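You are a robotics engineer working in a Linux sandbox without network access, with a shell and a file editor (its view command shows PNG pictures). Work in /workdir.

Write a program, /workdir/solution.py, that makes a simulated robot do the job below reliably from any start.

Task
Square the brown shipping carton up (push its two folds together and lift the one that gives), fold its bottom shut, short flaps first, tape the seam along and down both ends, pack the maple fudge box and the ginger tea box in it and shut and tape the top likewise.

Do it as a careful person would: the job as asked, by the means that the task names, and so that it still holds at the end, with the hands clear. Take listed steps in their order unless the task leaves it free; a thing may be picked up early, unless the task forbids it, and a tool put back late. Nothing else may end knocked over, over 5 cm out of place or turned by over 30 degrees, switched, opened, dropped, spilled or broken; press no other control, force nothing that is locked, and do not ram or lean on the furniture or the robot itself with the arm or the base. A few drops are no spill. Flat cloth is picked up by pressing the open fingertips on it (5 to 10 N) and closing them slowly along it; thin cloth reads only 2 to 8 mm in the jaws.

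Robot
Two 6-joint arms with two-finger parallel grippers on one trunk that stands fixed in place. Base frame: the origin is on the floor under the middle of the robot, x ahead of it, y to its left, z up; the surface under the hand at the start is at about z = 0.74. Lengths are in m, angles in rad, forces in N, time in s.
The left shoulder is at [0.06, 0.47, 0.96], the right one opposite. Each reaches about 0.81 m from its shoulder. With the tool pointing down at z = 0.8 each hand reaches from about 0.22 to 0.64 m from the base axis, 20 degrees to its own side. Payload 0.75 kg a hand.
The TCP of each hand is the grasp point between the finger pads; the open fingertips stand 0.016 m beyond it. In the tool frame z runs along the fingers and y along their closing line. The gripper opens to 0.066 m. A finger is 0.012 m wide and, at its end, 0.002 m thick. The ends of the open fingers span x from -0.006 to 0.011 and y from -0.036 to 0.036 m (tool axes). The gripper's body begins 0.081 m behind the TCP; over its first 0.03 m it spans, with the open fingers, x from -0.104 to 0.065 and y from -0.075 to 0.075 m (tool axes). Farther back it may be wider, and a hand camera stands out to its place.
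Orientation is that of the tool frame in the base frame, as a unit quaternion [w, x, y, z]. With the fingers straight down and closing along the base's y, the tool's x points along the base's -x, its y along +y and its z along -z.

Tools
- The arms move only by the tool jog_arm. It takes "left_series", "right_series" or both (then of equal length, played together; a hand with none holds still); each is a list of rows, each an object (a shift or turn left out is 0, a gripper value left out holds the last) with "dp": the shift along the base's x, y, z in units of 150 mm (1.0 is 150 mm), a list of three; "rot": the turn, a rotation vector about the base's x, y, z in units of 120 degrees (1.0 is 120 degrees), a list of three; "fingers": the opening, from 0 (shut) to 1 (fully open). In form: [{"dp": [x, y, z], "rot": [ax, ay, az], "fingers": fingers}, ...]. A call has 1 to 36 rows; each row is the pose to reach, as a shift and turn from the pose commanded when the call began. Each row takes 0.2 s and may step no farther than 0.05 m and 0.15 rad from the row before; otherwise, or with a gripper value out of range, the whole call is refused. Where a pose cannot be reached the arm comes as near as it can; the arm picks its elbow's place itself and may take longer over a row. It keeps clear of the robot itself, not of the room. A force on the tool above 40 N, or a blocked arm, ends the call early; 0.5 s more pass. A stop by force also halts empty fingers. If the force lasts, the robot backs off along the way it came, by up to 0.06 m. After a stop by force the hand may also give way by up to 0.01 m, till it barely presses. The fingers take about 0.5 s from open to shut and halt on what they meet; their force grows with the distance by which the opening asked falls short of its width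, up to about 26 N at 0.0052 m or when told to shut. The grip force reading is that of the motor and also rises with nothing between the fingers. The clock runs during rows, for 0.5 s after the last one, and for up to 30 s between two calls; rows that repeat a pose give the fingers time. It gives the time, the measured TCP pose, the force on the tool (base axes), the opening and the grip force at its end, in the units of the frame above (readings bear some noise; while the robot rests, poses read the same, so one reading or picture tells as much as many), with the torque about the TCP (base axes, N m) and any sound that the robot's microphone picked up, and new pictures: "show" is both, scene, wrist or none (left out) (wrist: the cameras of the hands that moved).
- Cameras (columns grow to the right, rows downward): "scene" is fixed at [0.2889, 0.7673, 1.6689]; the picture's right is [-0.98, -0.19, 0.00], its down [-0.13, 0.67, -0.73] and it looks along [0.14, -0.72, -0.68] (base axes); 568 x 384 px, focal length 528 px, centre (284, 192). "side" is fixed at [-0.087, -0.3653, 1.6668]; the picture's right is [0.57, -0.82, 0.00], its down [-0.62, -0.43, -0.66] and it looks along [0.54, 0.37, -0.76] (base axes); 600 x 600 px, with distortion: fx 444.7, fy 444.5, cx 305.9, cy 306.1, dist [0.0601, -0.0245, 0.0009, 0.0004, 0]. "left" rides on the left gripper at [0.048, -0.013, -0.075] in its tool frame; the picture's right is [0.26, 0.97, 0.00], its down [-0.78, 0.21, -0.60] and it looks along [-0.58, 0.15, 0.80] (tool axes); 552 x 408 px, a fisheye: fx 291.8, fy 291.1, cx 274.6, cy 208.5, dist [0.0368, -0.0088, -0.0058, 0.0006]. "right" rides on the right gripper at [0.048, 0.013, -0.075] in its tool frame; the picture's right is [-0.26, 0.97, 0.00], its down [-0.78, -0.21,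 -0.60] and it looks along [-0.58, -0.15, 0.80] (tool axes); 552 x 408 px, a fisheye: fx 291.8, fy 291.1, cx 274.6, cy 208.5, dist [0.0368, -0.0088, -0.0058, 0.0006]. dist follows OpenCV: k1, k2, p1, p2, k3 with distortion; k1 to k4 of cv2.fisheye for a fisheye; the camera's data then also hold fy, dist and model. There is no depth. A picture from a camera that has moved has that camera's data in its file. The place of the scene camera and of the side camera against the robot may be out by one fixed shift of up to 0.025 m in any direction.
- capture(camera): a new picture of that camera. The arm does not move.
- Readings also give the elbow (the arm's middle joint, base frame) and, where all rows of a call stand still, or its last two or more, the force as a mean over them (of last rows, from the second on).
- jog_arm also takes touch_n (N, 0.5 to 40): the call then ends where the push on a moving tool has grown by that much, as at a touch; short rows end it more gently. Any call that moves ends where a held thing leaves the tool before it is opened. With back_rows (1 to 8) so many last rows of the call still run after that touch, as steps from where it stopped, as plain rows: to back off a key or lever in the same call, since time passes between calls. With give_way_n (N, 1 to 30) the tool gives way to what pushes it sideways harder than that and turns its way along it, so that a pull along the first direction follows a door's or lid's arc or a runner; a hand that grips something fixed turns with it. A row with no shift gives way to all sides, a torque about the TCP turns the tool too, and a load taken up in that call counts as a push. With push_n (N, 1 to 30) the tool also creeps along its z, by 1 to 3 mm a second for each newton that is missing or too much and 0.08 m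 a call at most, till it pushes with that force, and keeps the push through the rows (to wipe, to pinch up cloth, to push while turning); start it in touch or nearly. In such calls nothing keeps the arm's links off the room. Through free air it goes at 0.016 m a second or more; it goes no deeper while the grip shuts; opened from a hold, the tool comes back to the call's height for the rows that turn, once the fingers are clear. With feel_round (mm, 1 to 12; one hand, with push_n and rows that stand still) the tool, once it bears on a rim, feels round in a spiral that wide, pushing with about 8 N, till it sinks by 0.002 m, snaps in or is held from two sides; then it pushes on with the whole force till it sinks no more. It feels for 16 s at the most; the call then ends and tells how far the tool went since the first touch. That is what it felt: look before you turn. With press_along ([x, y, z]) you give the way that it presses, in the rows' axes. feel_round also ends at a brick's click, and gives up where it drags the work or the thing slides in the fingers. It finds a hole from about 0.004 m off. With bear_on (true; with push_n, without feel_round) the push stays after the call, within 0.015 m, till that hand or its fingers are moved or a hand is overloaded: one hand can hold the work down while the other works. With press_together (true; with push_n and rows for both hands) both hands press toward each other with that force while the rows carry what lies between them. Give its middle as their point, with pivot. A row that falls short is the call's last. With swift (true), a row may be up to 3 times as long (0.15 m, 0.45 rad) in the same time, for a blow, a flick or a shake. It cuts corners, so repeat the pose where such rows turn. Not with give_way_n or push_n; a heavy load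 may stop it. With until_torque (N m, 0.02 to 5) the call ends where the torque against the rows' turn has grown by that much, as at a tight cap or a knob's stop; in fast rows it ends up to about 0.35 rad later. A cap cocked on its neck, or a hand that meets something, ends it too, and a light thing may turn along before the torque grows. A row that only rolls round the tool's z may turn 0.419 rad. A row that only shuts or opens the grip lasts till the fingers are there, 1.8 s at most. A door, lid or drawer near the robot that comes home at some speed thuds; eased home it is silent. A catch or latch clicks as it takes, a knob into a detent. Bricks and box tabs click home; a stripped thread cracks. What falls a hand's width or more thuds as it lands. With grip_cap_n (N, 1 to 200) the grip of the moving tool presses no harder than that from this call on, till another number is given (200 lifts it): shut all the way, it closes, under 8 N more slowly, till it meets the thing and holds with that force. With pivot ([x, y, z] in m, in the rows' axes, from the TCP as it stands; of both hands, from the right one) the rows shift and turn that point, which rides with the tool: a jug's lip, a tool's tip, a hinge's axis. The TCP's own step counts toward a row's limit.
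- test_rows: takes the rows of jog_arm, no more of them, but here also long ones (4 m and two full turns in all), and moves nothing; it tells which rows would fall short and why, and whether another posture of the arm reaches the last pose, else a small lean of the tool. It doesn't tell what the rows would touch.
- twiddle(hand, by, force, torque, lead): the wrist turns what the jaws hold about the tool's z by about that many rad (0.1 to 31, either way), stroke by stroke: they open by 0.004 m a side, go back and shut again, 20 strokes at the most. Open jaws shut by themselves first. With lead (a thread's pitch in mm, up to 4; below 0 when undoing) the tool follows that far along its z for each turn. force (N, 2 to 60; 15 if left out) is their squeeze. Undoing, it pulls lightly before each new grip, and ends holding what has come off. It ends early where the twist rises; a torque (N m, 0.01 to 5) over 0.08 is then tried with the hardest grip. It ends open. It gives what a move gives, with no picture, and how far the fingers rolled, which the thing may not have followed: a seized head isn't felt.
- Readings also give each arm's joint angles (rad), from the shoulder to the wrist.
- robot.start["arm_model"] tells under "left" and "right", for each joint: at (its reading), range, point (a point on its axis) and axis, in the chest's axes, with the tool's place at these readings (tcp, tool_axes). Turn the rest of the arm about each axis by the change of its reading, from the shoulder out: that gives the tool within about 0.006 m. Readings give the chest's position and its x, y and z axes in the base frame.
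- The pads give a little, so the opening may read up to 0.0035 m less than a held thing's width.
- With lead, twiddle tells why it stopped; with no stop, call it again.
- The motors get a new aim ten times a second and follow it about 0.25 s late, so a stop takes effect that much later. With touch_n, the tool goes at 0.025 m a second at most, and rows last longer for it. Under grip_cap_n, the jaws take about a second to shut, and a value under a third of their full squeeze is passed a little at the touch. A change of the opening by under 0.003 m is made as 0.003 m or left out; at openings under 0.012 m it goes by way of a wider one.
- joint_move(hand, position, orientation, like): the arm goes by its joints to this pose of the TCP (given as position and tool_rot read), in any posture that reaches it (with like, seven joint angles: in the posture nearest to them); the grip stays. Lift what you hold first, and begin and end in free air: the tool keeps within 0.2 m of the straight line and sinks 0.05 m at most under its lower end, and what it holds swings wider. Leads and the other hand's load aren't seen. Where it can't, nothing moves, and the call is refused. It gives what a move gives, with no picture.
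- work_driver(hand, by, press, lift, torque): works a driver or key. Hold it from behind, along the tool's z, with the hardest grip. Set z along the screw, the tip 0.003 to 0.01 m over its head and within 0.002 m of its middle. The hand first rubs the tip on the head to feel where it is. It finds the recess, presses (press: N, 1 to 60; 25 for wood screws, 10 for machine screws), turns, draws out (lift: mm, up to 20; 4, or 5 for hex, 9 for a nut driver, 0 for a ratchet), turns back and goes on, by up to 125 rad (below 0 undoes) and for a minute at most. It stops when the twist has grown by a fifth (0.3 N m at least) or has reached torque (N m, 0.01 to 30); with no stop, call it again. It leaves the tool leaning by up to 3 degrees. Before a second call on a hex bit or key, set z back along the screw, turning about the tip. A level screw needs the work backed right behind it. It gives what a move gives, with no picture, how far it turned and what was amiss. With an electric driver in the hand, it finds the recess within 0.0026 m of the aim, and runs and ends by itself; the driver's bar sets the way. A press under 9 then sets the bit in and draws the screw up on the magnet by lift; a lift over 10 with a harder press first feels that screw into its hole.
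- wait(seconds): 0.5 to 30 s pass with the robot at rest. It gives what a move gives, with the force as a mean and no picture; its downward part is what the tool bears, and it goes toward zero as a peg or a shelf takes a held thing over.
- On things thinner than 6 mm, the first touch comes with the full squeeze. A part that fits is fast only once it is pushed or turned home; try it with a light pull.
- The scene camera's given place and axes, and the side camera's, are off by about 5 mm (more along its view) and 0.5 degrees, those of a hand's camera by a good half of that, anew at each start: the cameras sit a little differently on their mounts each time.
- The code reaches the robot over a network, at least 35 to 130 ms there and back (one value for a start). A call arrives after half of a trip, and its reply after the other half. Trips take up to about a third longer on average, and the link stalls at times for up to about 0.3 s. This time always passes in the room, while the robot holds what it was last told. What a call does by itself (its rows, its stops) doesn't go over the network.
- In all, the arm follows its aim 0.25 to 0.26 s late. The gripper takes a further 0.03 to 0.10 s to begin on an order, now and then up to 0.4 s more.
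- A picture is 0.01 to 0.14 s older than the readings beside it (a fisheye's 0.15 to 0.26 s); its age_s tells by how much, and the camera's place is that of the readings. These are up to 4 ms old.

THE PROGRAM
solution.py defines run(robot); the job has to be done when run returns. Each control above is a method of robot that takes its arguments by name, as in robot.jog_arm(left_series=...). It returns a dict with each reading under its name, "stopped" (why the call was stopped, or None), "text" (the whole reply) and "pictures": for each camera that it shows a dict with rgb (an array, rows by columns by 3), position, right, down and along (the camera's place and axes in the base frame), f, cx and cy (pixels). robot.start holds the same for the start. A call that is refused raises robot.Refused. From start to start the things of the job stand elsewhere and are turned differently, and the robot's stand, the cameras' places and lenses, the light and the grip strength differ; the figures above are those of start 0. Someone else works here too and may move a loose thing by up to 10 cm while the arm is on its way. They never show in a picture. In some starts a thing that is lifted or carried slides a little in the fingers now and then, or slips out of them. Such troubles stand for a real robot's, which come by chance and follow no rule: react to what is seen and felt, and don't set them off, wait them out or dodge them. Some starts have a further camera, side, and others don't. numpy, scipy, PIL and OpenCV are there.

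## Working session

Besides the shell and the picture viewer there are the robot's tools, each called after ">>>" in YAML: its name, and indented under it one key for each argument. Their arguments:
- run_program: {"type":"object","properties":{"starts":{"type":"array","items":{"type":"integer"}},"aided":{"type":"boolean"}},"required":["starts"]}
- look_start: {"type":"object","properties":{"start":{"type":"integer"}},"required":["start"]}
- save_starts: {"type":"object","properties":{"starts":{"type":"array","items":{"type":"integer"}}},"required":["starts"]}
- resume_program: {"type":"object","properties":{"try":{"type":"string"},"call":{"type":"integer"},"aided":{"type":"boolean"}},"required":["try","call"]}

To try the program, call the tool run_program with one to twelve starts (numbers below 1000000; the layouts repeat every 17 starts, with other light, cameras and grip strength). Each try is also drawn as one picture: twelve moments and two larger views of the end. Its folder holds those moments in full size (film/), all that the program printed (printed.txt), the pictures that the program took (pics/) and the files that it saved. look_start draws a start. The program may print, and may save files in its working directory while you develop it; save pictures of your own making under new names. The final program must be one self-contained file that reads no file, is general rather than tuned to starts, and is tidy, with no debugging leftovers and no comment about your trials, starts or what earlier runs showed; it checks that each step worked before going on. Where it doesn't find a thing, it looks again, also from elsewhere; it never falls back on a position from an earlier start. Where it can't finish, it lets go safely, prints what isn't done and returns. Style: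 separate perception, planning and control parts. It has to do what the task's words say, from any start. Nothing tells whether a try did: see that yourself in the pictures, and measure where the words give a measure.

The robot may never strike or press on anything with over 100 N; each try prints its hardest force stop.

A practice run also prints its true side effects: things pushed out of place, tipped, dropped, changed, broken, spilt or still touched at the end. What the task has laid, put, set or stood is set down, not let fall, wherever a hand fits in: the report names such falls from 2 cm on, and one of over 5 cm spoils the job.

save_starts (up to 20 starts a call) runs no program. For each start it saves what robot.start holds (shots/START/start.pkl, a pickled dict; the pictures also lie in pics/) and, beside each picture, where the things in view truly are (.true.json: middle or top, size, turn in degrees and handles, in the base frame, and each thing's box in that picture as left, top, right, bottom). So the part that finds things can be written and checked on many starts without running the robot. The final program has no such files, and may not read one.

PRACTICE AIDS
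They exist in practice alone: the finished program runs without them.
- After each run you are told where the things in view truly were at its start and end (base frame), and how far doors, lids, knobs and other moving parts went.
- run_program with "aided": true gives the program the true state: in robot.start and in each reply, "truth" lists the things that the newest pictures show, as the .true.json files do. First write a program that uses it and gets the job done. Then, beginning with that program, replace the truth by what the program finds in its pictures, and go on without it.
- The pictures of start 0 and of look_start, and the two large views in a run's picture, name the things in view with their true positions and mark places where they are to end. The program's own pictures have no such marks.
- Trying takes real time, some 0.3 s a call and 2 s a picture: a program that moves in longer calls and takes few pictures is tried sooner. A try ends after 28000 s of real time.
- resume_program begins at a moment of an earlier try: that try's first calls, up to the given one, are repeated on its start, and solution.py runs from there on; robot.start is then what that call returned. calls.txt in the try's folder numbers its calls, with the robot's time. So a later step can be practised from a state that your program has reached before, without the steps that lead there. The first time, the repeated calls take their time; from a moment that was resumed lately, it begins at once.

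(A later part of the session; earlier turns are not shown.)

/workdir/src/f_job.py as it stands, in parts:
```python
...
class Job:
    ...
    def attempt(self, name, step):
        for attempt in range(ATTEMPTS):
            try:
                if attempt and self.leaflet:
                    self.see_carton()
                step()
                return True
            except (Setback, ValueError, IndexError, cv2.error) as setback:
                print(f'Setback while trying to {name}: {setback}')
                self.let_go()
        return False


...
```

>>> run_program:
  starts: [2,6,9,4,10,13]
  aided: true

```text
start 2: the program ran to its end; ended at 743 s after 428 calls; force stops 0; side effects: parcel tray was pushed out of place; parcel fudge was dropped, not set down; maple fudge box was let fall 23 cm into its place; picture: runs/074_start2/film.png
truly, at the start (base frame, m): brown shipping carton middle [0.528, -0.19, 0.742], turned -91.0 degrees; maple fudge box middle [0.453, 0.144, 0.78], turned 0.0 degrees; brown shipping carton inside top [0.484, -0.189, 0.818], turned -91.0 degrees; ginger tea box middle [0.453, 0.027, 0.779], turned 0.0 degrees; treat tray middle [0.453, 0.082, 0.745], turned 0.0 degrees; brown shipping carton back bottom flap middle [0.437, -0.338, 0.751], turned to 0.0 degrees (shut 90.0, open 0.0); brown shipping carton front bottom flap middle [0.439, -0.189, 0.742], turned to 0.0 degrees (shut 90.0, open 0.0); brown shipping carton left bottom flap middle [0.444, -0.154, 0.748], turned to 0.0 degrees (shut 90.0, open 0.0); brown shipping carton right bottom flap middle [0.44, -0.374, 0.744], turned to -0.0 degrees (shut 90.0, open 0.0); brown shipping carton back wall middle [0.526, -0.34, 0.751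], turned to 178.0 degrees (shut 90.0, open 0.0); brown shipping carton left wall middle [0.529, -0.155, 0.748], turned to 2.0 degrees (shut 90.0, open 0.0); brown shipping carton right wall middle [0.525, -0.375, 0.744], turned to 2.0 degrees (shut 90.0, open 0.0)
truly, at the end (base frame, m): brown shipping carton middle [0.328, 0.008, 0.792], turned 87.0 degrees; maple fudge box middle [0.435, 0.21, 0.774], turned 23.0 degrees; ginger tea box middle [0.465, 0.299, 0.779], turned 0.0 degrees; brown shipping carton left top flap middle [0.399, -0.105, 0.877], turned to 0.0 degrees (shut 90.0, open 0.0); brown shipping carton right top flap middle [0.41, 0.118, 0.877], turned to 1.4 degrees (shut 90.0, open 0.0); brown shipping carton front top flap middle [0.328, 0.008, 0.881], turned to -0.1 degrees (shut 90.0, open 0.0); brown shipping carton right wall middle [0.411, 0.119, 0.792], turned to 87.4 degrees (shut 90.0, open 0.0); brown shipping carton left wall middle [0.399, -0.105, 0.792], turned to 87.4 degrees (shut 90.0, open 0.0); brown shipping carton back top flap middle [0.48, 0.006, 0.881], turned to 1.4 degrees (shut 90.0, open 0.0)
truly, parts that move: brown shipping carton back bottom flap turns from 90 (shut) to 0 (open) degrees: 0 at the start, -4.9 to 90.3 on the way, 90.2 at the end; brown shipping carton front bottom flap turns from 90 (shut) to 0 (open) degrees: 0 at the start, 0 to 90.3 on the way, 90.2 at the end; brown shipping carton left bottom flap turns from 90 (shut) to 0 (open) degrees: 0 at the start, 0 to 100.3 on the way, 89.9 at the end; brown shipping carton right bottom flap turns from 90 (shut) to 0 (open) degrees: -0 at the start, -0 to 107.6 on the way, 89.9 at the end; brown shipping carton back wall turns from 90 (shut) to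 0 (open) degrees: 178 at the start, 45 to 178 on the way, 92.6 at the end; brown shipping carton left wall turns from 90 (shut) to 0 (open) degrees: 2 at the start, 2 to 135 on the way, 87.4 at the end; brown shipping carton right wall turns from 90 (shut) to 0 (open) degrees: 2 at the start, 2 to 135 on the way, 87.4 at the end; brown shipping carton left top flap turns from 90 (shut) to 0 (open) degrees: 0 at the start, 0 to 0 on the way, 0 at the end

start 6: the program ran to its end; ended at 858 s after 479 calls; force stops 0; side effects: parcel tea broken; parcel tray was pushed out of place; parcel fudge was dropped, not set down; parcel tea was dropped, not set down; maple fudge box was let fall 18 cm into its place; ginger tea box was let fall 23 cm into its place; picture: runs/074_start6/film.png
truly, at the start (base frame, m): brown shipping carton middle [0.309, -0.077, 0.742], turned -67.0 degrees; maple fudge box middle [0.327, 0.27, 0.78], turned 8.0 degrees; brown shipping carton inside top [0.268, -0.094, 0.818], turned -67.0 degrees; ginger tea box middle [0.343, 0.154, 0.779], turned 8.0 degrees; treat tray middle [0.335, 0.209, 0.745], turned 8.0 degrees; brown shipping carton left wall middle [0.295, -0.045, 0.748], turned to 2.0 degrees (shut 90.0, open 0.0); brown shipping carton back wall middle [0.368, -0.215, 0.751], turned to 178.0 degrees (shut 90.0, open 0.0); brown shipping carton left top flap middle [0.373, -0.011, 0.748], turned to 0.0 degrees (shut 90.0, open 0.0); brown shipping carton front top flap middle [0.39, -0.042, 0.742], turned to 0.0 degrees (shut 90.0, open 0.0); brown shipping carton left bottom flap middle [0.217, -0.078, 0.748], turned to 0.0 degrees (shut 90.0, open 0.0); brown shipping carton front bottom flap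 middle [0.227, -0.112, 0.742], turned to 0.0 degrees (shut 90.0, open 0.0); brown shipping carton back top flap middle [0.449, -0.18, 0.751], turned to 0.0 degrees (shut 90.0, open 0.0); brown shipping carton back bottom flap middle [0.286, -0.25, 0.751], turned to 0.0 degrees (shut 90.0, open 0.0); carton leaflet middle [0.681, -0.116, 0.873], turned -100.0 degrees; red tape gun middle [0.338, -0.449, 0.769], turned -1.0 degrees
truly, at the end (base frame, m): brown shipping carton middle [0.323, 0.026, 0.793], turned 86.0 degrees; maple fudge box middle [0.431, -0.002, 0.783], turned -89.0 degrees; brown shipping carton inside top [0.399, 0.021, 0.748], turned 86.0 degrees; ginger tea box middle [0.462, 0.252, 0.764], turned 8.0 degrees; brown shipping carton right top flap middle [0.407, 0.136, 0.877], turned to -0.0 degrees (shut 90.0, open 0.0); brown shipping carton right wall middle [0.407, 0.136, 0.792], turned to 87.7 degrees (shut 90.0, open 0.0); brown shipping carton back top flap middle [0.476, 0.022, 0.881], turned to 0.3 degrees (shut 90.0, open 0.0); brown shipping carton front top flap middle [0.323, 0.026, 0.881], turned to 0.1 degrees (shut 90.0, open 0.0); brown shipping carton left top flap middle [0.392, -0.087, 0.877], turned to 0.3 degrees (shut 90.0, open 0.0); treat tray middle [0.468, 0.432, 0.745], turned 8.0 degrees; brown shipping carton right bottom flap middle [0.406, 0.097, 0.745], turned to 89.7 degrees (shut 90.0, open 0.0); brown shipping carton back wall middle [0.476, 0.022, 0.792], turned to 92.3 degrees (shut 90.0, open 0.0); red tape gun middle [0.33, -0.451, 0.769], turned -2.0 degrees; brown shipping carton back bottom flap middle [0.438, 0.024, 0.742], turned to 90.0 degrees (shut 90.0, open 0.0); brown shipping carton left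 wall middle [0.392, -0.088, 0.792], turned to 87.7 degrees (shut 90.0, open 0.0); brown shipping carton front bottom flap middle [0.361, 0.024, 0.742], turned to 90.0 degrees (shut 90.0, open 0.0)
truly, parts that move: brown shipping carton left wall turns from 90 (shut) to 0 (open) degrees: 2 at the start, 2 to 135 on the way, 87.7 at the end; brown shipping carton back wall turns from 90 (shut) to 0 (open) degrees: 178 at the start, 45 to 178 on the way, 92.3 at the end; brown shipping carton left top flap turns from 90 (shut) to 0 (open) degrees: 0 at the start, 0 to 0.3 on the way, 0.3 at the end; brown shipping carton front top flap turns from 90 (shut) to 0 (open) degrees: 0 at the start, 0 to 4.5 on the way, 0.1 at the end; brown shipping carton left bottom flap turns from 90 (shut) to 0 (open) degrees: 0 at the start, 0 to 100.5 on the way, 89.7 at the end; brown shipping carton front bottom flap turns from 90 (shut) to 0 (open) degrees: 0 at the start, -0.2 to 90.3 on the way, 90 at the end; brown shipping carton back top flap turns from 90 (shut) to 0 (open) degrees: 0 at the start, -2 to 3 on the way, 0.3 at the end; brown shipping carton back bottom flap turns from 90 (shut) to 0 (open) degrees: 0 at the start, -5.9 to 90.3 on the way, 90 at the end

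start 9: the program ran to its end; ended at 890 s after 516 calls; force stops 0; side effects: parcel fudge broken; parcel tray was pushed out of place; parcel fudge was dropped, not set down; picture: runs/074_start9/film.png
truly, at the start (base frame, m): brown shipping carton middle [0.344, -0.11, 0.742], turned -79.0 degrees; maple fudge box middle [0.436, 0.23, 0.78], turned -80.0 degrees; brown shipping carton inside top [0.301, -0.119, 0.818], turned -79.0 degrees; ginger tea box middle [0.32, 0.21, 0.779], turned -80.0 degrees; brown shipping carton left wall middle [0.337, -0.076, 0.748], turned to 2.0 degrees (shut 90.0, open 0.0); brown shipping carton left bottom flap middle [0.254, -0.092, 0.748], turned to 0.0 degrees (shut 90.0, open 0.0); brown shipping carton front bottom flap middle [0.257, -0.128, 0.742], turned to 0.0 degrees (shut 90.0, open 0.0); treat tray middle [0.375, 0.219, 0.745], turned -80.0 degrees; brown shipping carton back wall middle [0.374, -0.257, 0.751], turned to 178.0 degrees (shut 90.0, open 0.0); brown shipping carton left top flap middle [0.421, -0.059, 0.748], turned to 0.0 degrees (shut 90.0, open 0.0); brown shipping carton front top flap middle [0.431, -0.093, 0.742], turned to 0.0 degrees (shut 90.0, open 0.0); brown shipping carton back bottom flap middle [0.287, -0.275, 0.751], turned to 0.0 degrees (shut 90.0, open 0.0); brown shipping carton back top flap middle [0.461, -0.24, 0.751], turned to 0.0 degrees (shut 90.0, open 0.0); brown shipping carton right wall middle [0.381, -0.292, 0.744], turned to 2.0 degrees (shut 90.0, open 0.0); red tape gun middle [0.409, -0.439, 0.769], turned -7.0 degrees
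truly, at the end (base frame, m): brown shipping carton middle [0.312, 0.03, 0.792], turned 83.0 degrees; maple fudge box middle [0.333, 0.001, 0.783], turned -97.0 degrees; brown shipping carton inside top [0.388, 0.021, 0.748], turned 83.0 degrees; ginger tea box middle [0.405, 0.414, 0.779], turned -81.0 degrees; brown shipping carton right top flap middle [0.401, 0.135, 0.878], turned to 0.0 degrees (shut 90.0, open 0.0); brown shipping carton front top flap middle [0.312, 0.03, 0.881], turned to 0.1 degrees (shut 90.0, open 0.0); brown shipping carton back top flap middle [0.465, 0.018, 0.882], turned to -0.4 degrees (shut 90.0, open 0.0); brown shipping carton right wall middle [0.402, 0.135, 0.793], turned to 87.7 degrees (shut 90.0, open 0.0); brown shipping carton left top flap middle [0.375, -0.087, 0.878], turned to 0.3 degrees (shut 90.0, open 0.0); brown shipping carton back wall middle [0.465, 0.018, 0.793], turned to 92.3 degrees (shut 90.0, open 0.0); brown shipping carton right bottom flap middle [0.399, 0.097, 0.746], turned to 89.7 degrees (shut 90.0, open 0.0); brown shipping carton front bottom flap middle [0.35, 0.025, 0.742], turned to 89.8 degrees (shut 90.0, open 0.0); brown shipping carton back bottom flap middle [0.427, 0.022, 0.742], turned to 89.9 degrees (shut 90.0, open 0.0); brown shipping carton left wall middle [0.376, -0.087, 0.793], turned to 87.7 degrees (shut 90.0, open 0.0); brown shipping carton left bottom flap middle [0.379, -0.049, 0.746], turned to 89.7 degrees (shut 90.0, open 0.0); red tape gun middle [0.404, -0.44, 0.769], turned -7.0 degrees
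truly, parts that move: brown shipping carton left wall turns from 90 (shut) to 0 (open) degrees: 2 at the start, 2 to 135 on the way, 87.7 at the end; brown shipping carton left bottom flap turns from 90 (shut) to 0 (open) degrees: 0 at the start, 0 to 102.3 on the way, 89.7 at the end; brown shipping carton front bottom flap turns from 90 (shut) to 0 (open) degrees: 0 at the start, 0 to 90.3 on the way, 89.8 at the end; brown shipping carton back wall turns from 90 (shut) to 0 (open) degrees: 178 at the start, 45 to 178 on the way, 92.3 at the end; brown shipping carton left top flap turns from 90 (shut) to 0 (open) degrees: 0 at the start, 0 to 0.3 on the way, 0.3 at the end; brown shipping carton front top flap turns from 90 (shut) to 0 (open) degrees: 0 at the start, -0.2 to 9.8 on the way, 0.1 at the end; brown shipping carton back bottom flap turns from 90 (shut) to 0 (open) degrees: 0 at the start, -6 to 90.3 on the way, 89.9 at the end; brown shipping carton back top flap turns from 90 (shut) to 0 (open) degrees: 0 at the start, -7.9 to 1.7 on the way, -0.4 at the end

start 4: the program ran to its end; ended at 862 s after 504 calls; force stops 0; side effects: parcel tray was pushed out of place; parcel tea was dropped, not set down; ginger tea box was let fall 22 cm into its place; picture: runs/074_start4/film.png
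truly, at the start (base frame, m): brown shipping carton middle [0.447, -0.125, 0.742], turned -91.0 degrees; maple fudge box middle [0.535, 0.16, 0.78], turned -136.0 degrees; brown shipping carton inside top [0.403, -0.124, 0.818], turned -91.0 degrees; ginger tea box middle [0.454, 0.244, 0.779], turned -136.0 degrees; treat tray middle [0.492, 0.204, 0.745], turned -136.0 degrees; brown shipping carton back bottom flap middle [0.355, -0.273, 0.751], turned to 0.0 degrees (shut 90.0, open 0.0); brown shipping carton front bottom flap middle [0.359, -0.123, 0.742], turned to 0.0 degrees (shut 90.0, open 0.0); brown shipping carton left bottom flap middle [0.363, -0.088, 0.748], turned to 0.0 degrees (shut 90.0, open 0.0); brown shipping carton right bottom flap middle [0.358, -0.308, 0.744], turned to -0.0 degrees (shut 90.0, open 0.0); brown shipping carton back wall middle [0.444, -0.275, 0.751], turned to 178.0 degrees (shut 90.0, open 0.0); brown shipping carton left wall middle [0.448, -0.09, 0.748], turned to 2.0 degrees (shut 90.0, open 0.0); brown shipping carton right wall middle [0.443, -0.311, 0.744], turned to 2.0 degrees (shut 90.0, open 0.0); brown shipping carton left top flap middle [0.533, -0.092, 0.748], turned to 0.0 degrees (shut 90.0, open 0.0); brown shipping carton back top flap middle [0.532, -0.277, 0.751], turned to 0.0 degrees (shut 90.0, open 0.0); brown shipping carton front top flap middle [0.536, -0.128, 0.742], turned to 0.0 degrees (shut 90.0, open 0.0); brown shipping carton right top flap middle [0.528, -0.312, 0.744], turned to -0.0 degrees (shut 90.0, open 0.0)
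truly, at the end (base frame, m): brown shipping carton middle [0.324, 0.01, 0.792], turned 90.0 degrees; maple fudge box middle [0.433, 0.013, 0.783], turned 88.0 degrees; brown shipping carton inside top [0.401, 0.01, 0.748], turned 90.0 degrees; ginger tea box middle [0.368, -0.014, 0.782], turned 94.0 degrees; treat tray middle [0.456, 0.39, 0.745], turned -138.0 degrees; brown shipping carton left top flap middle [0.4, -0.1, 0.877], turned to 0.0 degrees (shut 90.0, open 0.0); brown shipping carton right top flap middle [0.402, 0.123, 0.877], turned to 1.4 degrees (shut 90.0, open 0.0); brown shipping carton front top flap middle [0.325, 0.01, 0.881], turned to 0.3 degrees (shut 90.0, open 0.0); brown shipping carton left wall middle [0.4, -0.1, 0.792], turned to 88.0 degrees (shut 90.0, open 0.0); brown shipping carton right wall middle [0.402, 0.124, 0.792], turned to 88.0 degrees (shut 90.0, open 0.0)
truly, parts that move: brown shipping carton back bottom flap turns from 90 (shut) to 0 (open) degrees: 0 at the start, -6.5 to 90.3 on the way, 90.1 at the end; brown shipping carton front bottom flap turns from 90 (shut) to 0 (open) degrees: 0 at the start, 0 to 90.3 on the way, 90.1 at the end; brown shipping carton left bottom flap turns from 90 (shut) to 0 (open) degrees: 0 at the start, 0 to 100.9 on the way, 89.8 at the end; brown shipping carton right bottom flap turns from 90 (shut) to 0 (open) degrees: -0 at the start, -0 to 98.8 on the way, 89.8 at the end; brown shipping carton back wall turns from 90 (shut) to 0 (open) degrees: 178 at the start, 45 to 178 on the way, 92 at the end; brown shipping carton left wall turns from 90 (shut) to 0 (open) degrees: 2 at the start, 2 to 135 on the way, 88 at the end; brown shipping carton right wall turns from 90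 (shut) to 0 (open) degrees: 2 at the start, 2 to 135 on the way, 88 at the end; brown shipping carton left top flap turns from 90 (shut) to 0 (open) degrees: 0 at the start, 0 to 0 on the way, 0 at the end

start 10: the program ran to its end; ended at 846 s after 450 calls; force stops 0; side effects: parcel fudge broken; parcel tray was pushed out of place; parcel fudge was dropped, not set down; maple fudge box was let fall 22 cm into its place; picture: runs/074_start10/film.png
truly, at the start (base frame, m): brown shipping carton middle [0.43, -0.226, 0.742], turned -114.0 degrees; maple fudge box middle [0.549, 0.086, 0.78], turned -76.0 degrees; brown shipping carton inside top [0.389, -0.209, 0.818], turned -114.0 degrees; ginger tea box middle [0.435, 0.058, 0.779], turned -76.0 degrees; brown shipping carton back wall middle [0.37, -0.364, 0.751], turned to 178.0 degrees (shut 90.0, open 0.0); brown shipping carton back bottom flap middle [0.289, -0.328, 0.751], turned to 0.0 degrees (shut 90.0, open 0.0); brown shipping carton back top flap middle [0.452, -0.399, 0.751], turned to 0.0 degrees (shut 90.0, open 0.0); brown shipping carton left wall middle [0.444, -0.194, 0.748], turned to 2.0 degrees (shut 90.0, open 0.0); brown shipping carton front bottom flap middle [0.349, -0.191, 0.742], turned to 0.0 degrees (shut 90.0, open 0.0); brown shipping carton front top flap middle [0.511, -0.262, 0.742], turned to 0.0 degrees (shut 90.0, open 0.0); brown shipping carton left bottom flap middle [0.366, -0.16, 0.748], turned to 0.0 degrees (shut 90.0, open 0.0); brown shipping carton left top flap middle [0.522, -0.228, 0.748], turned to 0.0 degrees (shut 90.0, open 0.0); red tape gun middle [0.434, -0.577, 0.769], turned 4.0 degrees; carton leaflet middle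 [0.744, -0.366, 0.873], turned -92.0 degrees
truly, at the end (base frame, m): brown shipping carton middle [0.327, 0.017, 0.792], turned 90.0 degrees; maple fudge box middle [0.577, 0.313, 0.773], turned -72.0 degrees; brown shipping carton inside top [0.404, 0.018, 0.748], turned 90.0 degrees; ginger tea box middle [0.41, 0.346, 0.779], turned -77.0 degrees; treat tray middle [0.464, 0.358, 0.745], turned -77.0 degrees; brown shipping carton right top flap middle [0.403, 0.132, 0.877], turned to 0.0 degrees (shut 90.0, open 0.0); brown shipping carton left top flap middle [0.404, -0.092, 0.877], turned to 0.0 degrees (shut 90.0, open 0.0); brown shipping carton right wall middle [0.403, 0.132, 0.792], turned to 88.0 degrees (shut 90.0, open 0.0); brown shipping carton front top flap middle [0.327, 0.017, 0.881], turned to -0.0 degrees (shut 90.0, open 0.0); brown shipping carton left wall middle [0.404, -0.092, 0.792], turned to 88.0 degrees (shut 90.0, open 0.0); brown shipping carton back top flap middle [0.48, 0.023, 0.881], turned to 1.4 degrees (shut 90.0, open 0.0)
truly, parts that move: brown shipping carton back wall turns from 90 (shut) to 0 (open) degrees: 178 at the start, 45 to 178 on the way, 92 at the end; brown shipping carton back bottom flap turns from 90 (shut) to 0 (open) degrees: 0 at the start, -4.5 to 90.3 on the way, 90.2 at the end; brown shipping carton back top flap turns from 90 (shut) to 0 (open) degrees: 0 at the start, -1.8 to 3.7 on the way, 1.4 at the end; brown shipping carton left wall turns from 90 (shut) to 0 (open) degrees: 2 at the start, 2 to 135 on the way, 88 at the end; brown shipping carton front bottom flap turns from 90 (shut) to 0 (open) degrees: 0 at the start, 0 to 90.3 on the way, 90.1 at the end; brown shipping carton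 front top flap turns from 90 (shut) to 0 (open) degrees: 0 at the start, 0 to 3.9 on the way, -0 at the end; brown shipping carton left bottom flap turns from 90 (shut) to 0 (open) degrees: 0 at the start, 0 to 99.5 on the way, 89.9 at the end; brown shipping carton left top flap turns from 90 (shut) to 0 (open) degrees: 0 at the start, 0 to 0 on the way, 0 at the end

start 13: the program ran to its end; ended at 804 s after 444 calls; force stops 0; side effects: parcel tray was pushed out of place; parcel tea was dropped, not set down; ginger tea box was let fall 19 cm into its place; picture: runs/074_start13/film.png
truly, at the start (base frame, m): maple fudge box middle [0.535, 0.144, 0.78], turned -147.0 degrees; brown shipping carton inside top [0.386, -0.143, 0.818], turned -59.0 degrees; ginger tea box middle [0.471, 0.242, 0.779], turned -147.0 degrees; brown shipping carton left bottom flap middle [0.334, -0.134, 0.748], turned to 0.0 degrees (shut 90.0, open 0.0); brown shipping carton front bottom flap middle [0.348, -0.166, 0.742], turned to 0.0 degrees (shut 90.0, open 0.0); brown shipping carton left wall middle [0.407, -0.09, 0.748], turned to 2.0 degrees (shut 90.0, open 0.0); brown shipping carton left top flap middle [0.48, -0.047, 0.748], turned to 0.0 degrees (shut 90.0, open 0.0); brown shipping carton back bottom flap middle [0.425, -0.295, 0.751], turned to 0.0 degrees (shut 90.0, open 0.0); brown shipping carton front top flap middle [0.501, -0.075, 0.742], turned to 0.0 degrees (shut 90.0, open 0.0); brown shipping carton back wall middle [0.502, -0.249, 0.751], turned to 178.0 degrees (shut 90.0, open 0.0); brown shipping carton right bottom flap middle [0.447, -0.323, 0.744], turned to -0.0 degrees (shut 90.0, open 0.0)
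truly, at the end (base frame, m): brown shipping carton middle [0.323, 0.018, 0.792], turned 90.0 degrees; maple fudge box middle [0.439, 0.02, 0.783], turned 93.0 degrees; brown shipping carton inside top [0.4, 0.018, 0.748], turned 90.0 degrees; ginger tea box middle [0.371, 0.007, 0.782], turned 92.0 degrees; brown shipping carton front top flap middle [0.323, 0.018, 0.881], turned to 0.1 degrees (shut 90.0, open 0.0); brown shipping carton right top flap middle [0.399, 0.132, 0.877], turned to 0.0 degrees (shut 90.0, open 0.0); brown shipping carton back top flap middle [0.478, 0.023, 0.881], turned to -1.4 degrees (shut 90.0, open 0.0); brown shipping carton left top flap middle [0.4, -0.092, 0.877], turned to -0.0 degrees (shut 90.0, open 0.0); brown shipping carton right wall middle [0.4, 0.132, 0.792], turned to 88.2 degrees (shut 90.0, open 0.0); brown shipping carton back wall middle [0.477, 0.023, 0.792], turned to 91.8 degrees (shut 90.0, open 0.0); brown shipping carton right bottom flap middle [0.401, 0.094, 0.746], turned to 89.8 degrees (shut 90.0, open 0.0); brown shipping carton front bottom flap middle [0.361, 0.018, 0.742], turned to 90.1 degrees (shut 90.0, open 0.0); brown shipping carton left wall middle [0.4, -0.092, 0.792], turned to 88.2 degrees (shut 90.0, open 0.0); brown shipping carton back bottom flap middle [0.439, 0.023, 0.742], turned to 90.2 degrees (shut 90.0, open 0.0); brown shipping carton left bottom flap middle [0.399, -0.053, 0.746], turned to 89.8 degrees (shut 90.0, open 0.0)
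truly, parts that move: brown shipping carton left bottom flap turns from 90 (shut) to 0 (open) degrees: 0 at the start, 0 to 100.6 on the way, 89.8 at the end; brown shipping carton front bottom flap turns from 90 (shut) to 0 (open) degrees: 0 at the start, 0 to 90.3 on the way, 90.1 at the end; brown shipping carton left wall turns from 90 (shut) to 0 (open) degrees: 2 at the start, 2 to 135 on the way, 88.2 at the end; brown shipping carton left top flap turns from 90 (shut) to 0 (open) degrees: 0 at the start, 0 to 0 on the way, -0 at the end; brown shipping carton back bottom flap turns from 90 (shut) to 0 (open) degrees: 0 at the start, -5.3 to 90.3 on the way, 90.2 at the end; brown shipping carton front top flap turns from 90 (shut) to 0 (open) degrees: 0 at the start, 0 to 6.7 on the way, 0.1 at the end; brown shipping carton back wall turns from 90 (shut) to 0 (open) degrees: 178 at the start, 45 to 178 on the way, 91.8 at the end; brown shipping carton right bottom flap turns from 90 (shut) to 0 (open) degrees: -0 at the start, -0 to 101.6 on the way, 89.8 at the end
```

```bash
cd /workdir/runs; for d in 074_*; do echo "== $d"; awk '/STEP 8/{exit} /SETBACK/' $d/log.txt | cut -c1-150; awk '/STEP 8/{f=1} f' $d/log.txt | grep -E "STEP|DROP|SETBACK|orange|purple|FAIL|Error| (tip|move|stand) " | grep -v dropped | sed 's/Setback while trying to//' | cut -c1-130; done
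```

```text
== 074_start10
STEP 8 pack the maple fudge box call 311 t 614 cpu 87
  see  314 purple 0.09 (406,347) -77.3 s0.79 [('(410,346,779)', -77.0, 0)]
  see  317 purple 0.09 (407,348) -77.1 s0.67 [('(410,346,779)', -77.0, 0)]
  see  320 orange 0.09 (521,373) -77.3 s0.87 [('(524,371,780)', -77.0, 0)]
  see  323 orange 0.09 (521,372) -77.4 s0.91 [('(524,371,780)', -77.0, 0)]
    329 move r(0,-1,-2)g2.4 C(404,20,794) az91 w88 b(90,90,90,90) t(0,0,0,1) 
   DROP at 1.17
  see  367 orange 0.21 (425,490) 12.7 s0.62 [('(566,320,770)', -77.0, 90)]
  see  376 orange 0.26 (563,322) -74.3 s0.60 ['over', ('(566,320,770)', -77.0, 90)]
  see  379 orange 0.09 (563,322) -75.9 s0.60 ['over', ('(566,320,770)', -77.0, 90)]
    388 tip l(-2,2,-4)g46.0  
  see  394 orange 0.09 (563,320) -75.9 s0.65 ['over', ('(567,317,770)', -77.0, 90)]
SETBACK 394  pack the maple fudge box: the maple fudge box lies on its side
  see  405 orange 0.09 (564,320) -75.9 s0.58 ['over', ('(567,317,770)', -77.0, 90)]
    412 tip l(-2,0,-2)g46.0  
  see  418 orange 0.09 (563,316) -73.2 s0.65 ['over', ('(566,314,771)', -74.0, 90)]
SETBACK 418  pack the maple fudge box: the maple fudge box lies on its side
  see  429 orange 0.09 (563,317) -73.2 s0.65 ['over', ('(566,314,771)', -74.0, 90)]
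    438 tip l(5,0,1)g46.0  
  see  447 orange 0.09 (575,314) -72.0 s0.59 ['over', ('(577,313,773)', -72.0, 90)]
SETBACK 447  pack the maple fudge box: the maple fudge box lies on its side
FAIL
== 074_start13
STEP 8 pack the maple fudge box call 311 t 600 cpu 81
  see  314 purple 0.09 (432,437) 32.7 s0.76 [('(429,434,779)', -147.0, 0)]
  see  317 purple 0.09 (432,436) 30.9 s0.67 [('(429,434,779)', -147.0, 0)]
  see  320 orange 0.09 (498,339) 32.2 s0.85 [('(493,336,780)', -147.0, 0)]
  see  323 orange 0.09 (496,338) 32.4 s0.87 [('(493,336,780)', -147.0, 0)]
    330 move r(1,-2,-1)g2.3 C(400,20,793) az91 w88 b(90,90,90,90) t 
   DROP at 0.99
  see  362 orange 0.09 (496,338) 32.6 s0.84 [('(494,336,780)', -147.0, 0)]
    377 stand l(7,2,8)g46.2 C(401,20,794) az91 w88 b(90,90,90,90) t 
  see  383 orange 0.09 (352,62) -90.2 s0.70 [('(439,20,783)', 93.0, 0)]
  see  386 orange 0.09 (443,20) -87.5 s0.87 [('(439,20,783)', 93.0, 0)]
  see  389 orange 0.09 (442,21) -87.6 s0.85 [('(439,20,783)', 93.0, 0)]
STEP 9 pack the ginger tea box call 393 t 719 cpu 90
  see  396 purple 0.09 (432,437) 30.2 s0.67 [('(429,434,779)', -147.0, 0)]
  see  399 orange 0.09 (442,21) -87.6 s0.87 [('(439,20,783)', 93.0, 0)]
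   DROP at 2.33
  see  441 purple 0.26 (375,18) 89.8 s0.44 [('(371,7,782)', 92.0, 0)]
  see  444 purple 0.09 (374,7) 89.9 s0.73 [('(371,7,782)', 92.0, 0)]
STEP 10 fold the top shut call 444 t 804 cpu 103
== 074_start2
STEP 8 pack the maple fudge box call 296 t 562 cpu 80
  see  299 purple 0.09 (461,300) -0.3 s0.73 [('(465,299,779)', 0.0, 0)]
  see  302 purple 0.09 (462,300) -0.5 s0.77 [('(465,299,779)', 0.0, 0)]
  see  305 orange 0.09 (462,418) -0.8 s0.74 [('(465,416,780)', 0.0, 0)]
  see  308 orange 0.09 (463,418) -0.7 s0.86 [('(465,416,780)', 0.0, 0)]
    315 move r(-1,-2,-1)g2.3 C(401,20,793) az90 w87 b(90,90,90,90) t(0,0,0,1) 
   DROP at 1.54
  see  349 orange 0.16 (337,337) -90.4 s0.71 [('(435,210,774)', 23.0, 81)]
  see  352 orange 0.09 (321,326) -90.1 s0.70 [('(435,210,774)', 23.0, 81)]
SETBACK 362  pack the maple fudge box: the maple fudge box is not in the fingers
  see  375 orange 0.09 (319,324) -90.2 s0.59 [('(435,210,774)', 23.0, 81)]
SETBACK 385  pack the maple fudge box: the maple fudge box is not in the fingers
  see  398 orange 0.09 (257,280) -90.2 s0.58 ['over', ('(435,210,774)', 23.0, 81)]
  see  407 orange 0.09 (215,232) -90.0 s0.92 ['over', ('(435,210,774)', 23.0, 81)]
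  see  416 orange 0.09 (234,295) -90.2 s0.86 ['over', ('(435,210,774)', 23.0, 81)]
  see  425 orange 0.09 (239,234) -90.1 s0.83 ['over', ('(435,210,774)', 23.0, 81)]
SETBACK 425  pack the maple fudge box: the pictures of the maple fudge box do not agree
FAIL
== 074_start4
STEP 8 pack the maple fudge box call 297 t 554 cpu 70
  see  300 purple 0.09 (419,432) 41.6 s0.75 [('(419,430,779)', -138.0, 0)]
  see  303 purple 0.09 (419,431) 41.8 s0.75 [('(419,430,779)', -138.0, 0)]
  see  306 orange 0.09 (497,344) 41.3 s0.81 [('(497,343,780)', -138.0, 0)]
  see  309 orange 0.09 (496,344) 41.4 s0.86 [('(497,343,780)', -138.0, 0)]
    315 move r(-1,0,0)g2.3 C(403,18,793) az90 w88 b(90,90,90,90) t 
   DROP at 1.59
  see  358 orange 0.26 (509,304) 40.0 s0.59 [('(511,296,783)', -140.0, 170)]
  see  376 orange 0.16 (507,302) 39.6 s0.67 [('(511,296,783)', -140.0, 170)]
    390 stand l(5,1,8)g46.3 C(402,12,794) az89 w88 b(90,90,90,90) t(0,1,0,0) 
  see  396 orange 0.09 (433,14) -92.0 s0.86 [('(432,13,783)', 88.0, 180)]
STEP 9 pack the ginger tea box call 400 t 708 cpu 92
  see  403 purple 0.09 (418,432) 41.9 s0.77 [('(420,430,779)', -138.0, 0)]
  see  406 orange 0.09 (433,15) -92.0 s0.88 [('(432,13,783)', 88.0, 180)]
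   DROP at 2.08
  see  449 purple 0.26 (382,4) 88.5 s0.36 [('(368,-14,782)', 94.0, 0)]
SETBACK 449  pack the ginger tea box: the ginger tea box is not seen as it should be
  see  475 purple 0.26 (383,4) 88.3 s0.37 [('(368,-14,782)', 94.0, 0)]
SETBACK 475  pack the ginger tea box: the ginger tea box is not seen as it should be
  see  501 purple 0.26 (383,4) 88.2 s0.36 [('(368,-14,782)', 94.0, 0)]
SETBACK 501  pack the ginger tea box: the ginger tea box is not seen as it should be
FAIL
== 074_start6
STEP 8 pack the maple fudge box call 297 t 571 cpu 84
  see  300 purple 0.09 (471,382) 8.2 s0.63 [('(475,377,779)', 8.0, 0)]
  see  303 purple 0.09 (471,383) 8.5 s0.64 [('(475,377,779)', 8.0, 0)]
  see  306 orange 0.09 (453,500) 8.0 s0.72 [('(459,493,780)', 8.0, 0)]
  see  309 orange 0.09 (453,499) 7.6 s0.82 [('(459,493,780)', 8.0, 0)]
    315 move r(-1,0,-1)g2.4 C(400,20,792) az90 w87 b(90,90,90,90) t 
   DROP at 2.53
  see  359 orange 0.26 (534,138) -41.7 s0.61 ['over', ('(431,-2,783)', -89.0, 0)]
  see  362 orange 0.16 (439,-9) -88.7 s0.68 ['over', ('(431,-2,783)', -89.0, 0)]
  see  365 orange 0.09 (432,3) -89.0 s0.83 [('(431,-2,783)', -89.0, 0)]
STEP 9 pack the ginger tea box call 365 t 677 cpu 98
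  see  368 purple 0.09 (470,383) 8.3 s0.68 [('(475,377,779)', 8.0, 0)]
  see  371 orange 0.09 (431,3) -89.0 s0.85 [('(431,-2,783)', -89.0, 0)]
   DROP at 1.07
  see  399 purple 0.21 (446,274) 9.0 s0.63 [('(460,256,770)', 11.0, 100)]
  see  402 purple 0.09 (455,270) 7.3 s0.70 ['over', ('(460,256,770)', 11.0, 100)]
    410 tip l(0,0,-2)g45.9  
  see  416 purple 0.09 (450,257) 11.1 s0.61 ['over', ('(464,253,764)', 12.0, 90)]
SETBACK 416  pack the ginger tea box: the ginger tea box lies on its side
  see  430 purple 0.09 (457,261) 10.7 s0.70 ['over', ('(464,253,764)', 12.0, 90)]
    439 tip l(1,-1,1)g45.9  
  see  448 purple 0.09 (458,265) 11.6 s0.69 ['over', ('(463,256,764)', 11.0, 90)]
SETBACK 448  pack the ginger tea box: the ginger tea box lies on its side
  see  462 purple 0.09 (458,265) 11.9 s0.67 ['over', ('(463,256,764)', 11.0, 90)]
    470 tip l(0,0,-3)g45.9  
  see  476 purple 0.09 (444,256) 6.8 s0.66 ['over', ('(462,252,764)', 8.0, 90)]
SETBACK 476  pack the ginger tea box: the ginger tea box lies on its side
FAIL
== 074_start9
STEP 8 pack the maple fudge box call 306 t 584 cpu 85
  see  309 purple 0.09 (406,416) 98.3 s0.78 [('(405,414,779)', -81.0, 0)]
  see  312 purple 0.09 (407,414) 98.5 s0.70 [('(405,414,779)', -81.0, 0)]
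  see  315 orange 0.09 (523,433) 98.3 s0.90 [('(521,431,780)', -81.0, 0)]
  see  318 orange 0.09 (523,433) 98.2 s0.88 [('(521,431,780)', -81.0, 0)]
    325 move r(0,-1,-3)g2.4 C(403,20,793) az91 w87 b(90,90,90,90) t(0,0,0,1) 
   DROP at 2.25
  see  367 orange 0.26 (427,295) 188.2 s0.59 [('(434,-1,783)', -90.0, 0)]
  see  385 orange 0.09 (476,159) -181.0 s0.50 [('(434,-1,783)', -90.0, 0)]
  see  394 orange 0.09 (424,105) 177.5 s0.67 ['over', ('(434,-1,783)', -90.0, 0)]
  see  397 orange 0.09 (402,106) 178.0 s0.67 ['over', ('(434,-1,783)', -90.0, 0)]
STEP 9 pack the ginger tea box call 397 t 720 cpu 107
  see  400 purple 0.09 (406,415) 98.3 s0.67 [('(405,414,779)', -81.0, 0)]
  see  403 orange 0.09 (387,103) 176.8 s0.61 [('(434,-1,783)', -90.0, 0)]
    410 move l(-2,-3,-1)g2.4 C(397,24,793) az85 w87 b(90,90,90,90) t(0,0,0,-1) 
  see  420 orange 0.09 (403,104) 176.0 s0.64 ['over', ('(342,1,783)', -96.0, 0)]
SETBACK 420  pack the ginger tea box: the maple fudge box leaves no room beside it
  see  431 purple 0.09 (407,415) 98.5 s0.65 [('(405,414,779)', -81.0, 0)]
  see  434 orange 0.09 (403,104) 176.2 s0.65 ['over', ('(342,1,783)', -96.0, 0)]
    441 move l(-5,-2,2)g2.4 C(392,24,793) az84 w87 b(90,90,90,90) t 
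  see  451 orange 0.09 (396,105) 174.9 s0.61 ['over', ('(336,2,783)', -96.0, 0)]
SETBACK 451  pack the ginger tea box: the maple fudge box leaves no room beside it
  see  462 purple 0.09 (407,415) 98.5 s0.67 [('(405,414,779)', -81.0, 0)]
  see  465 orange 0.09 (398,104) 175.5 s0.65 ['over', ('(336,2,783)', -96.0, 0)]
    472 move l(0,-2,0)g2.4 C(390,24,793) az83 w87 b(90,90,90,90) t 
  see  482 orange 0.09 (397,104) 174.9 s0.62 ['over', ('(335,2,783)', -97.0, 0)]
SETBACK 482  pack the ginger tea box: the maple fudge box leaves no room beside it
  see  493 purple 0.09 (407,415) 98.4 s0.68 [('(405,414,779)', -81.0, 0)]
  see  496 orange 0.09 (398,104) 175.3 s0.66 ['over', ('(335,2,783)', -97.0, 0)]
    503 move l(-1,0,-1)g2.4 C(388,24,793) az83 w87 b(90,90,90,90) t 
  see  513 orange 0.09 (391,104) 174.8 s0.59 ['over', ('(333,1,783)', -97.0, 0)]
SETBACK 513  pack the ginger tea box: the maple fudge box leaves no room beside it
FAIL
```

```bash
cd /workdir/runs; for f in $(grep -l "left hand): the held" 0*/log.txt); do echo == $f; grep -B6 -A14 "! .*left hand): the held" $f | grep -E "orange|purple|lower|grasp|lift|held thing" | cut -c1-130; done; echo; grep -c " stand l" 06[5-9]*/log.txt 070*/log.txt | awk -F: '{s+=$2} END{print s}'; grep -h " stand l" 069*/log.txt 070*/log.txt | awk '{print $3}' | tr '\n' ' '
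```

```text
== 066_start13/log.txt
  see  367 purple 0.16 (433,444) 32.1 s0.75 [('(430,441)', -148.0)]
    373 lower l(-1,0,0)g65.9  
    374 grasp l(-1,-1,-1)g50.8  
    375 lift l(-1,-2,-3)g50.8  
    ! 376 stopped in row 5 (left hand): the held thing left the tool; the commanded pose is now the measured one
SETBACK 376 Setback while trying to pack the ginger tea box: a move ended early (stopped in row 5 (left hand): the held thing left
  see  389 purple 0.16 (430,442) 34.5 s0.77 [('(427,439)', -145.0)]
    394 lower l(0,1,0)g65.9  
    395 grasp l(0,1,-1)g50.8  
    396 lift l(-1,0,-1)g50.8  
== 069_start3/log.txt
  see  302 orange 0.09 (406,336) -58.7 s0.77 [('(409,338,780)', 121.0, 0)]
    311 lower l(0,-1,-1)g65.6  
    312 grasp l(-1,-1,0)g47.2  
    313 lift l(-4,0,-4)g46.8  
    ! 314 stopped in row 6 (left hand): the held thing left the tool; the commanded pose is now the measured one
SETBACK 314 Setback while trying to pack the maple fudge box: a move ended early (stopped in row 6 (left hand): the held thing lef
  see  326 orange 0.09 (400,337) -59.2 s0.81 [('(404,340,780)', 121.0, 0)]
  see  329 orange 0.09 (400,337) -59.2 s0.77 [('(404,340,780)', 121.0, 0)]
    338 lower l(1,-1,0)g66.0  
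    339 grasp l(0,-1,-1)g47.2  
    340 lift l(-3,1,-3)g47.2  
== 073_start13/log.txt
    345 lower l(0,0,0)g65.7  
    346 grasp l(0,0,-1)g46.8  
    347 lift l(-2,1,-5)g46.8  
    ! 348 stopped in row 4 (left hand): the held thing left the tool; the commanded pose is now the measured one
SETBACK 348 Setback while trying to pack the maple fudge box: a move ended early (stopped in row 4 (left hand): the held thing lef
  see  361 orange 0.09 (490,344) 32.5 s0.87 [('(487,343,780)', -147.0, 0)]
    369 lower l(-1,0,0)g65.7  
    370 grasp l(-1,0,-2)g46.2  
    371 lift l(-4,1,-5)g46.2  
  see  382 orange 0.09 (435,24) -89.6 s0.86 [('(431,23,783)', 91.0, 0)]
== 073_start2/log.txt
    363 lower l(-2,0,-3)g65.5  
    364 grasp l(-1,0,-3)g47.1  
    365 lift l(-2,1,-3)g48.4  
    ! 366 stopped in row 3 (left hand): the held thing left the tool; the commanded pose is now the measured one
SETBACK 366 Setback while trying to pack the maple fudge box: a move ended early (stopped in row 3 (left hand): the held thing lef
  see  379 orange 0.09 (460,417) -1.2 s0.82 [('(463,415,780)', -1.0, 0)]
    387 lower l(0,0,0)g65.5  
    388 grasp l(-1,0,-1)g47.1  
    389 lift l(-3,1,-5)g47.1  
  see  399 orange 0.09 (435,26) -88.8 s0.84 [('(437,25,783)', -89.0, 0)]

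66
l(6,1,9)g46.7 l(2,-1,12)g50.9 l(2,0,6)g46.7 l(1,-1,8)g50.6 l(4,1,8)g47.1 l(1,-2,13)g50.6 l(4,2,8)g47.0 l(2,-2,11)g50.6 l(5,4,7)g47.2 l(2,0,9)g50.8 l(5,2,9)g47.0 l(1,-2,10)g50.8 l(7,1,10)g47.0 l(1,0,10)g51.0 l(6,1,9)g47.0 l(1,0,10)g50.9 l(7,1,10)g46.8 l(3,0,11)g50.8 l(3,2,7)g46.8 l(1,-1,9)g50.5 l(7,1,8)g46.9 l(4,2,10)g50.8 l(5,2,8)g47.0 l(0,-2,10)g50.8 l(3,2,8)g47.0 l(1,-1,13)g50.8 l(5,1,8)g46.8 l(3,-1,11)g51.0 l(5,0,9)g46.9 l(2,-1,10)g50.9 l(4,0,8)g46.8 l(0,0,11)g50.7 l(6,1,10)g46.9 l(1,0,10)g50.8 l(3,0,7)g46.9 l(1,0,10)g50.8 l(4,1,7)g47.0 l(0,1,10)g50.9 
```

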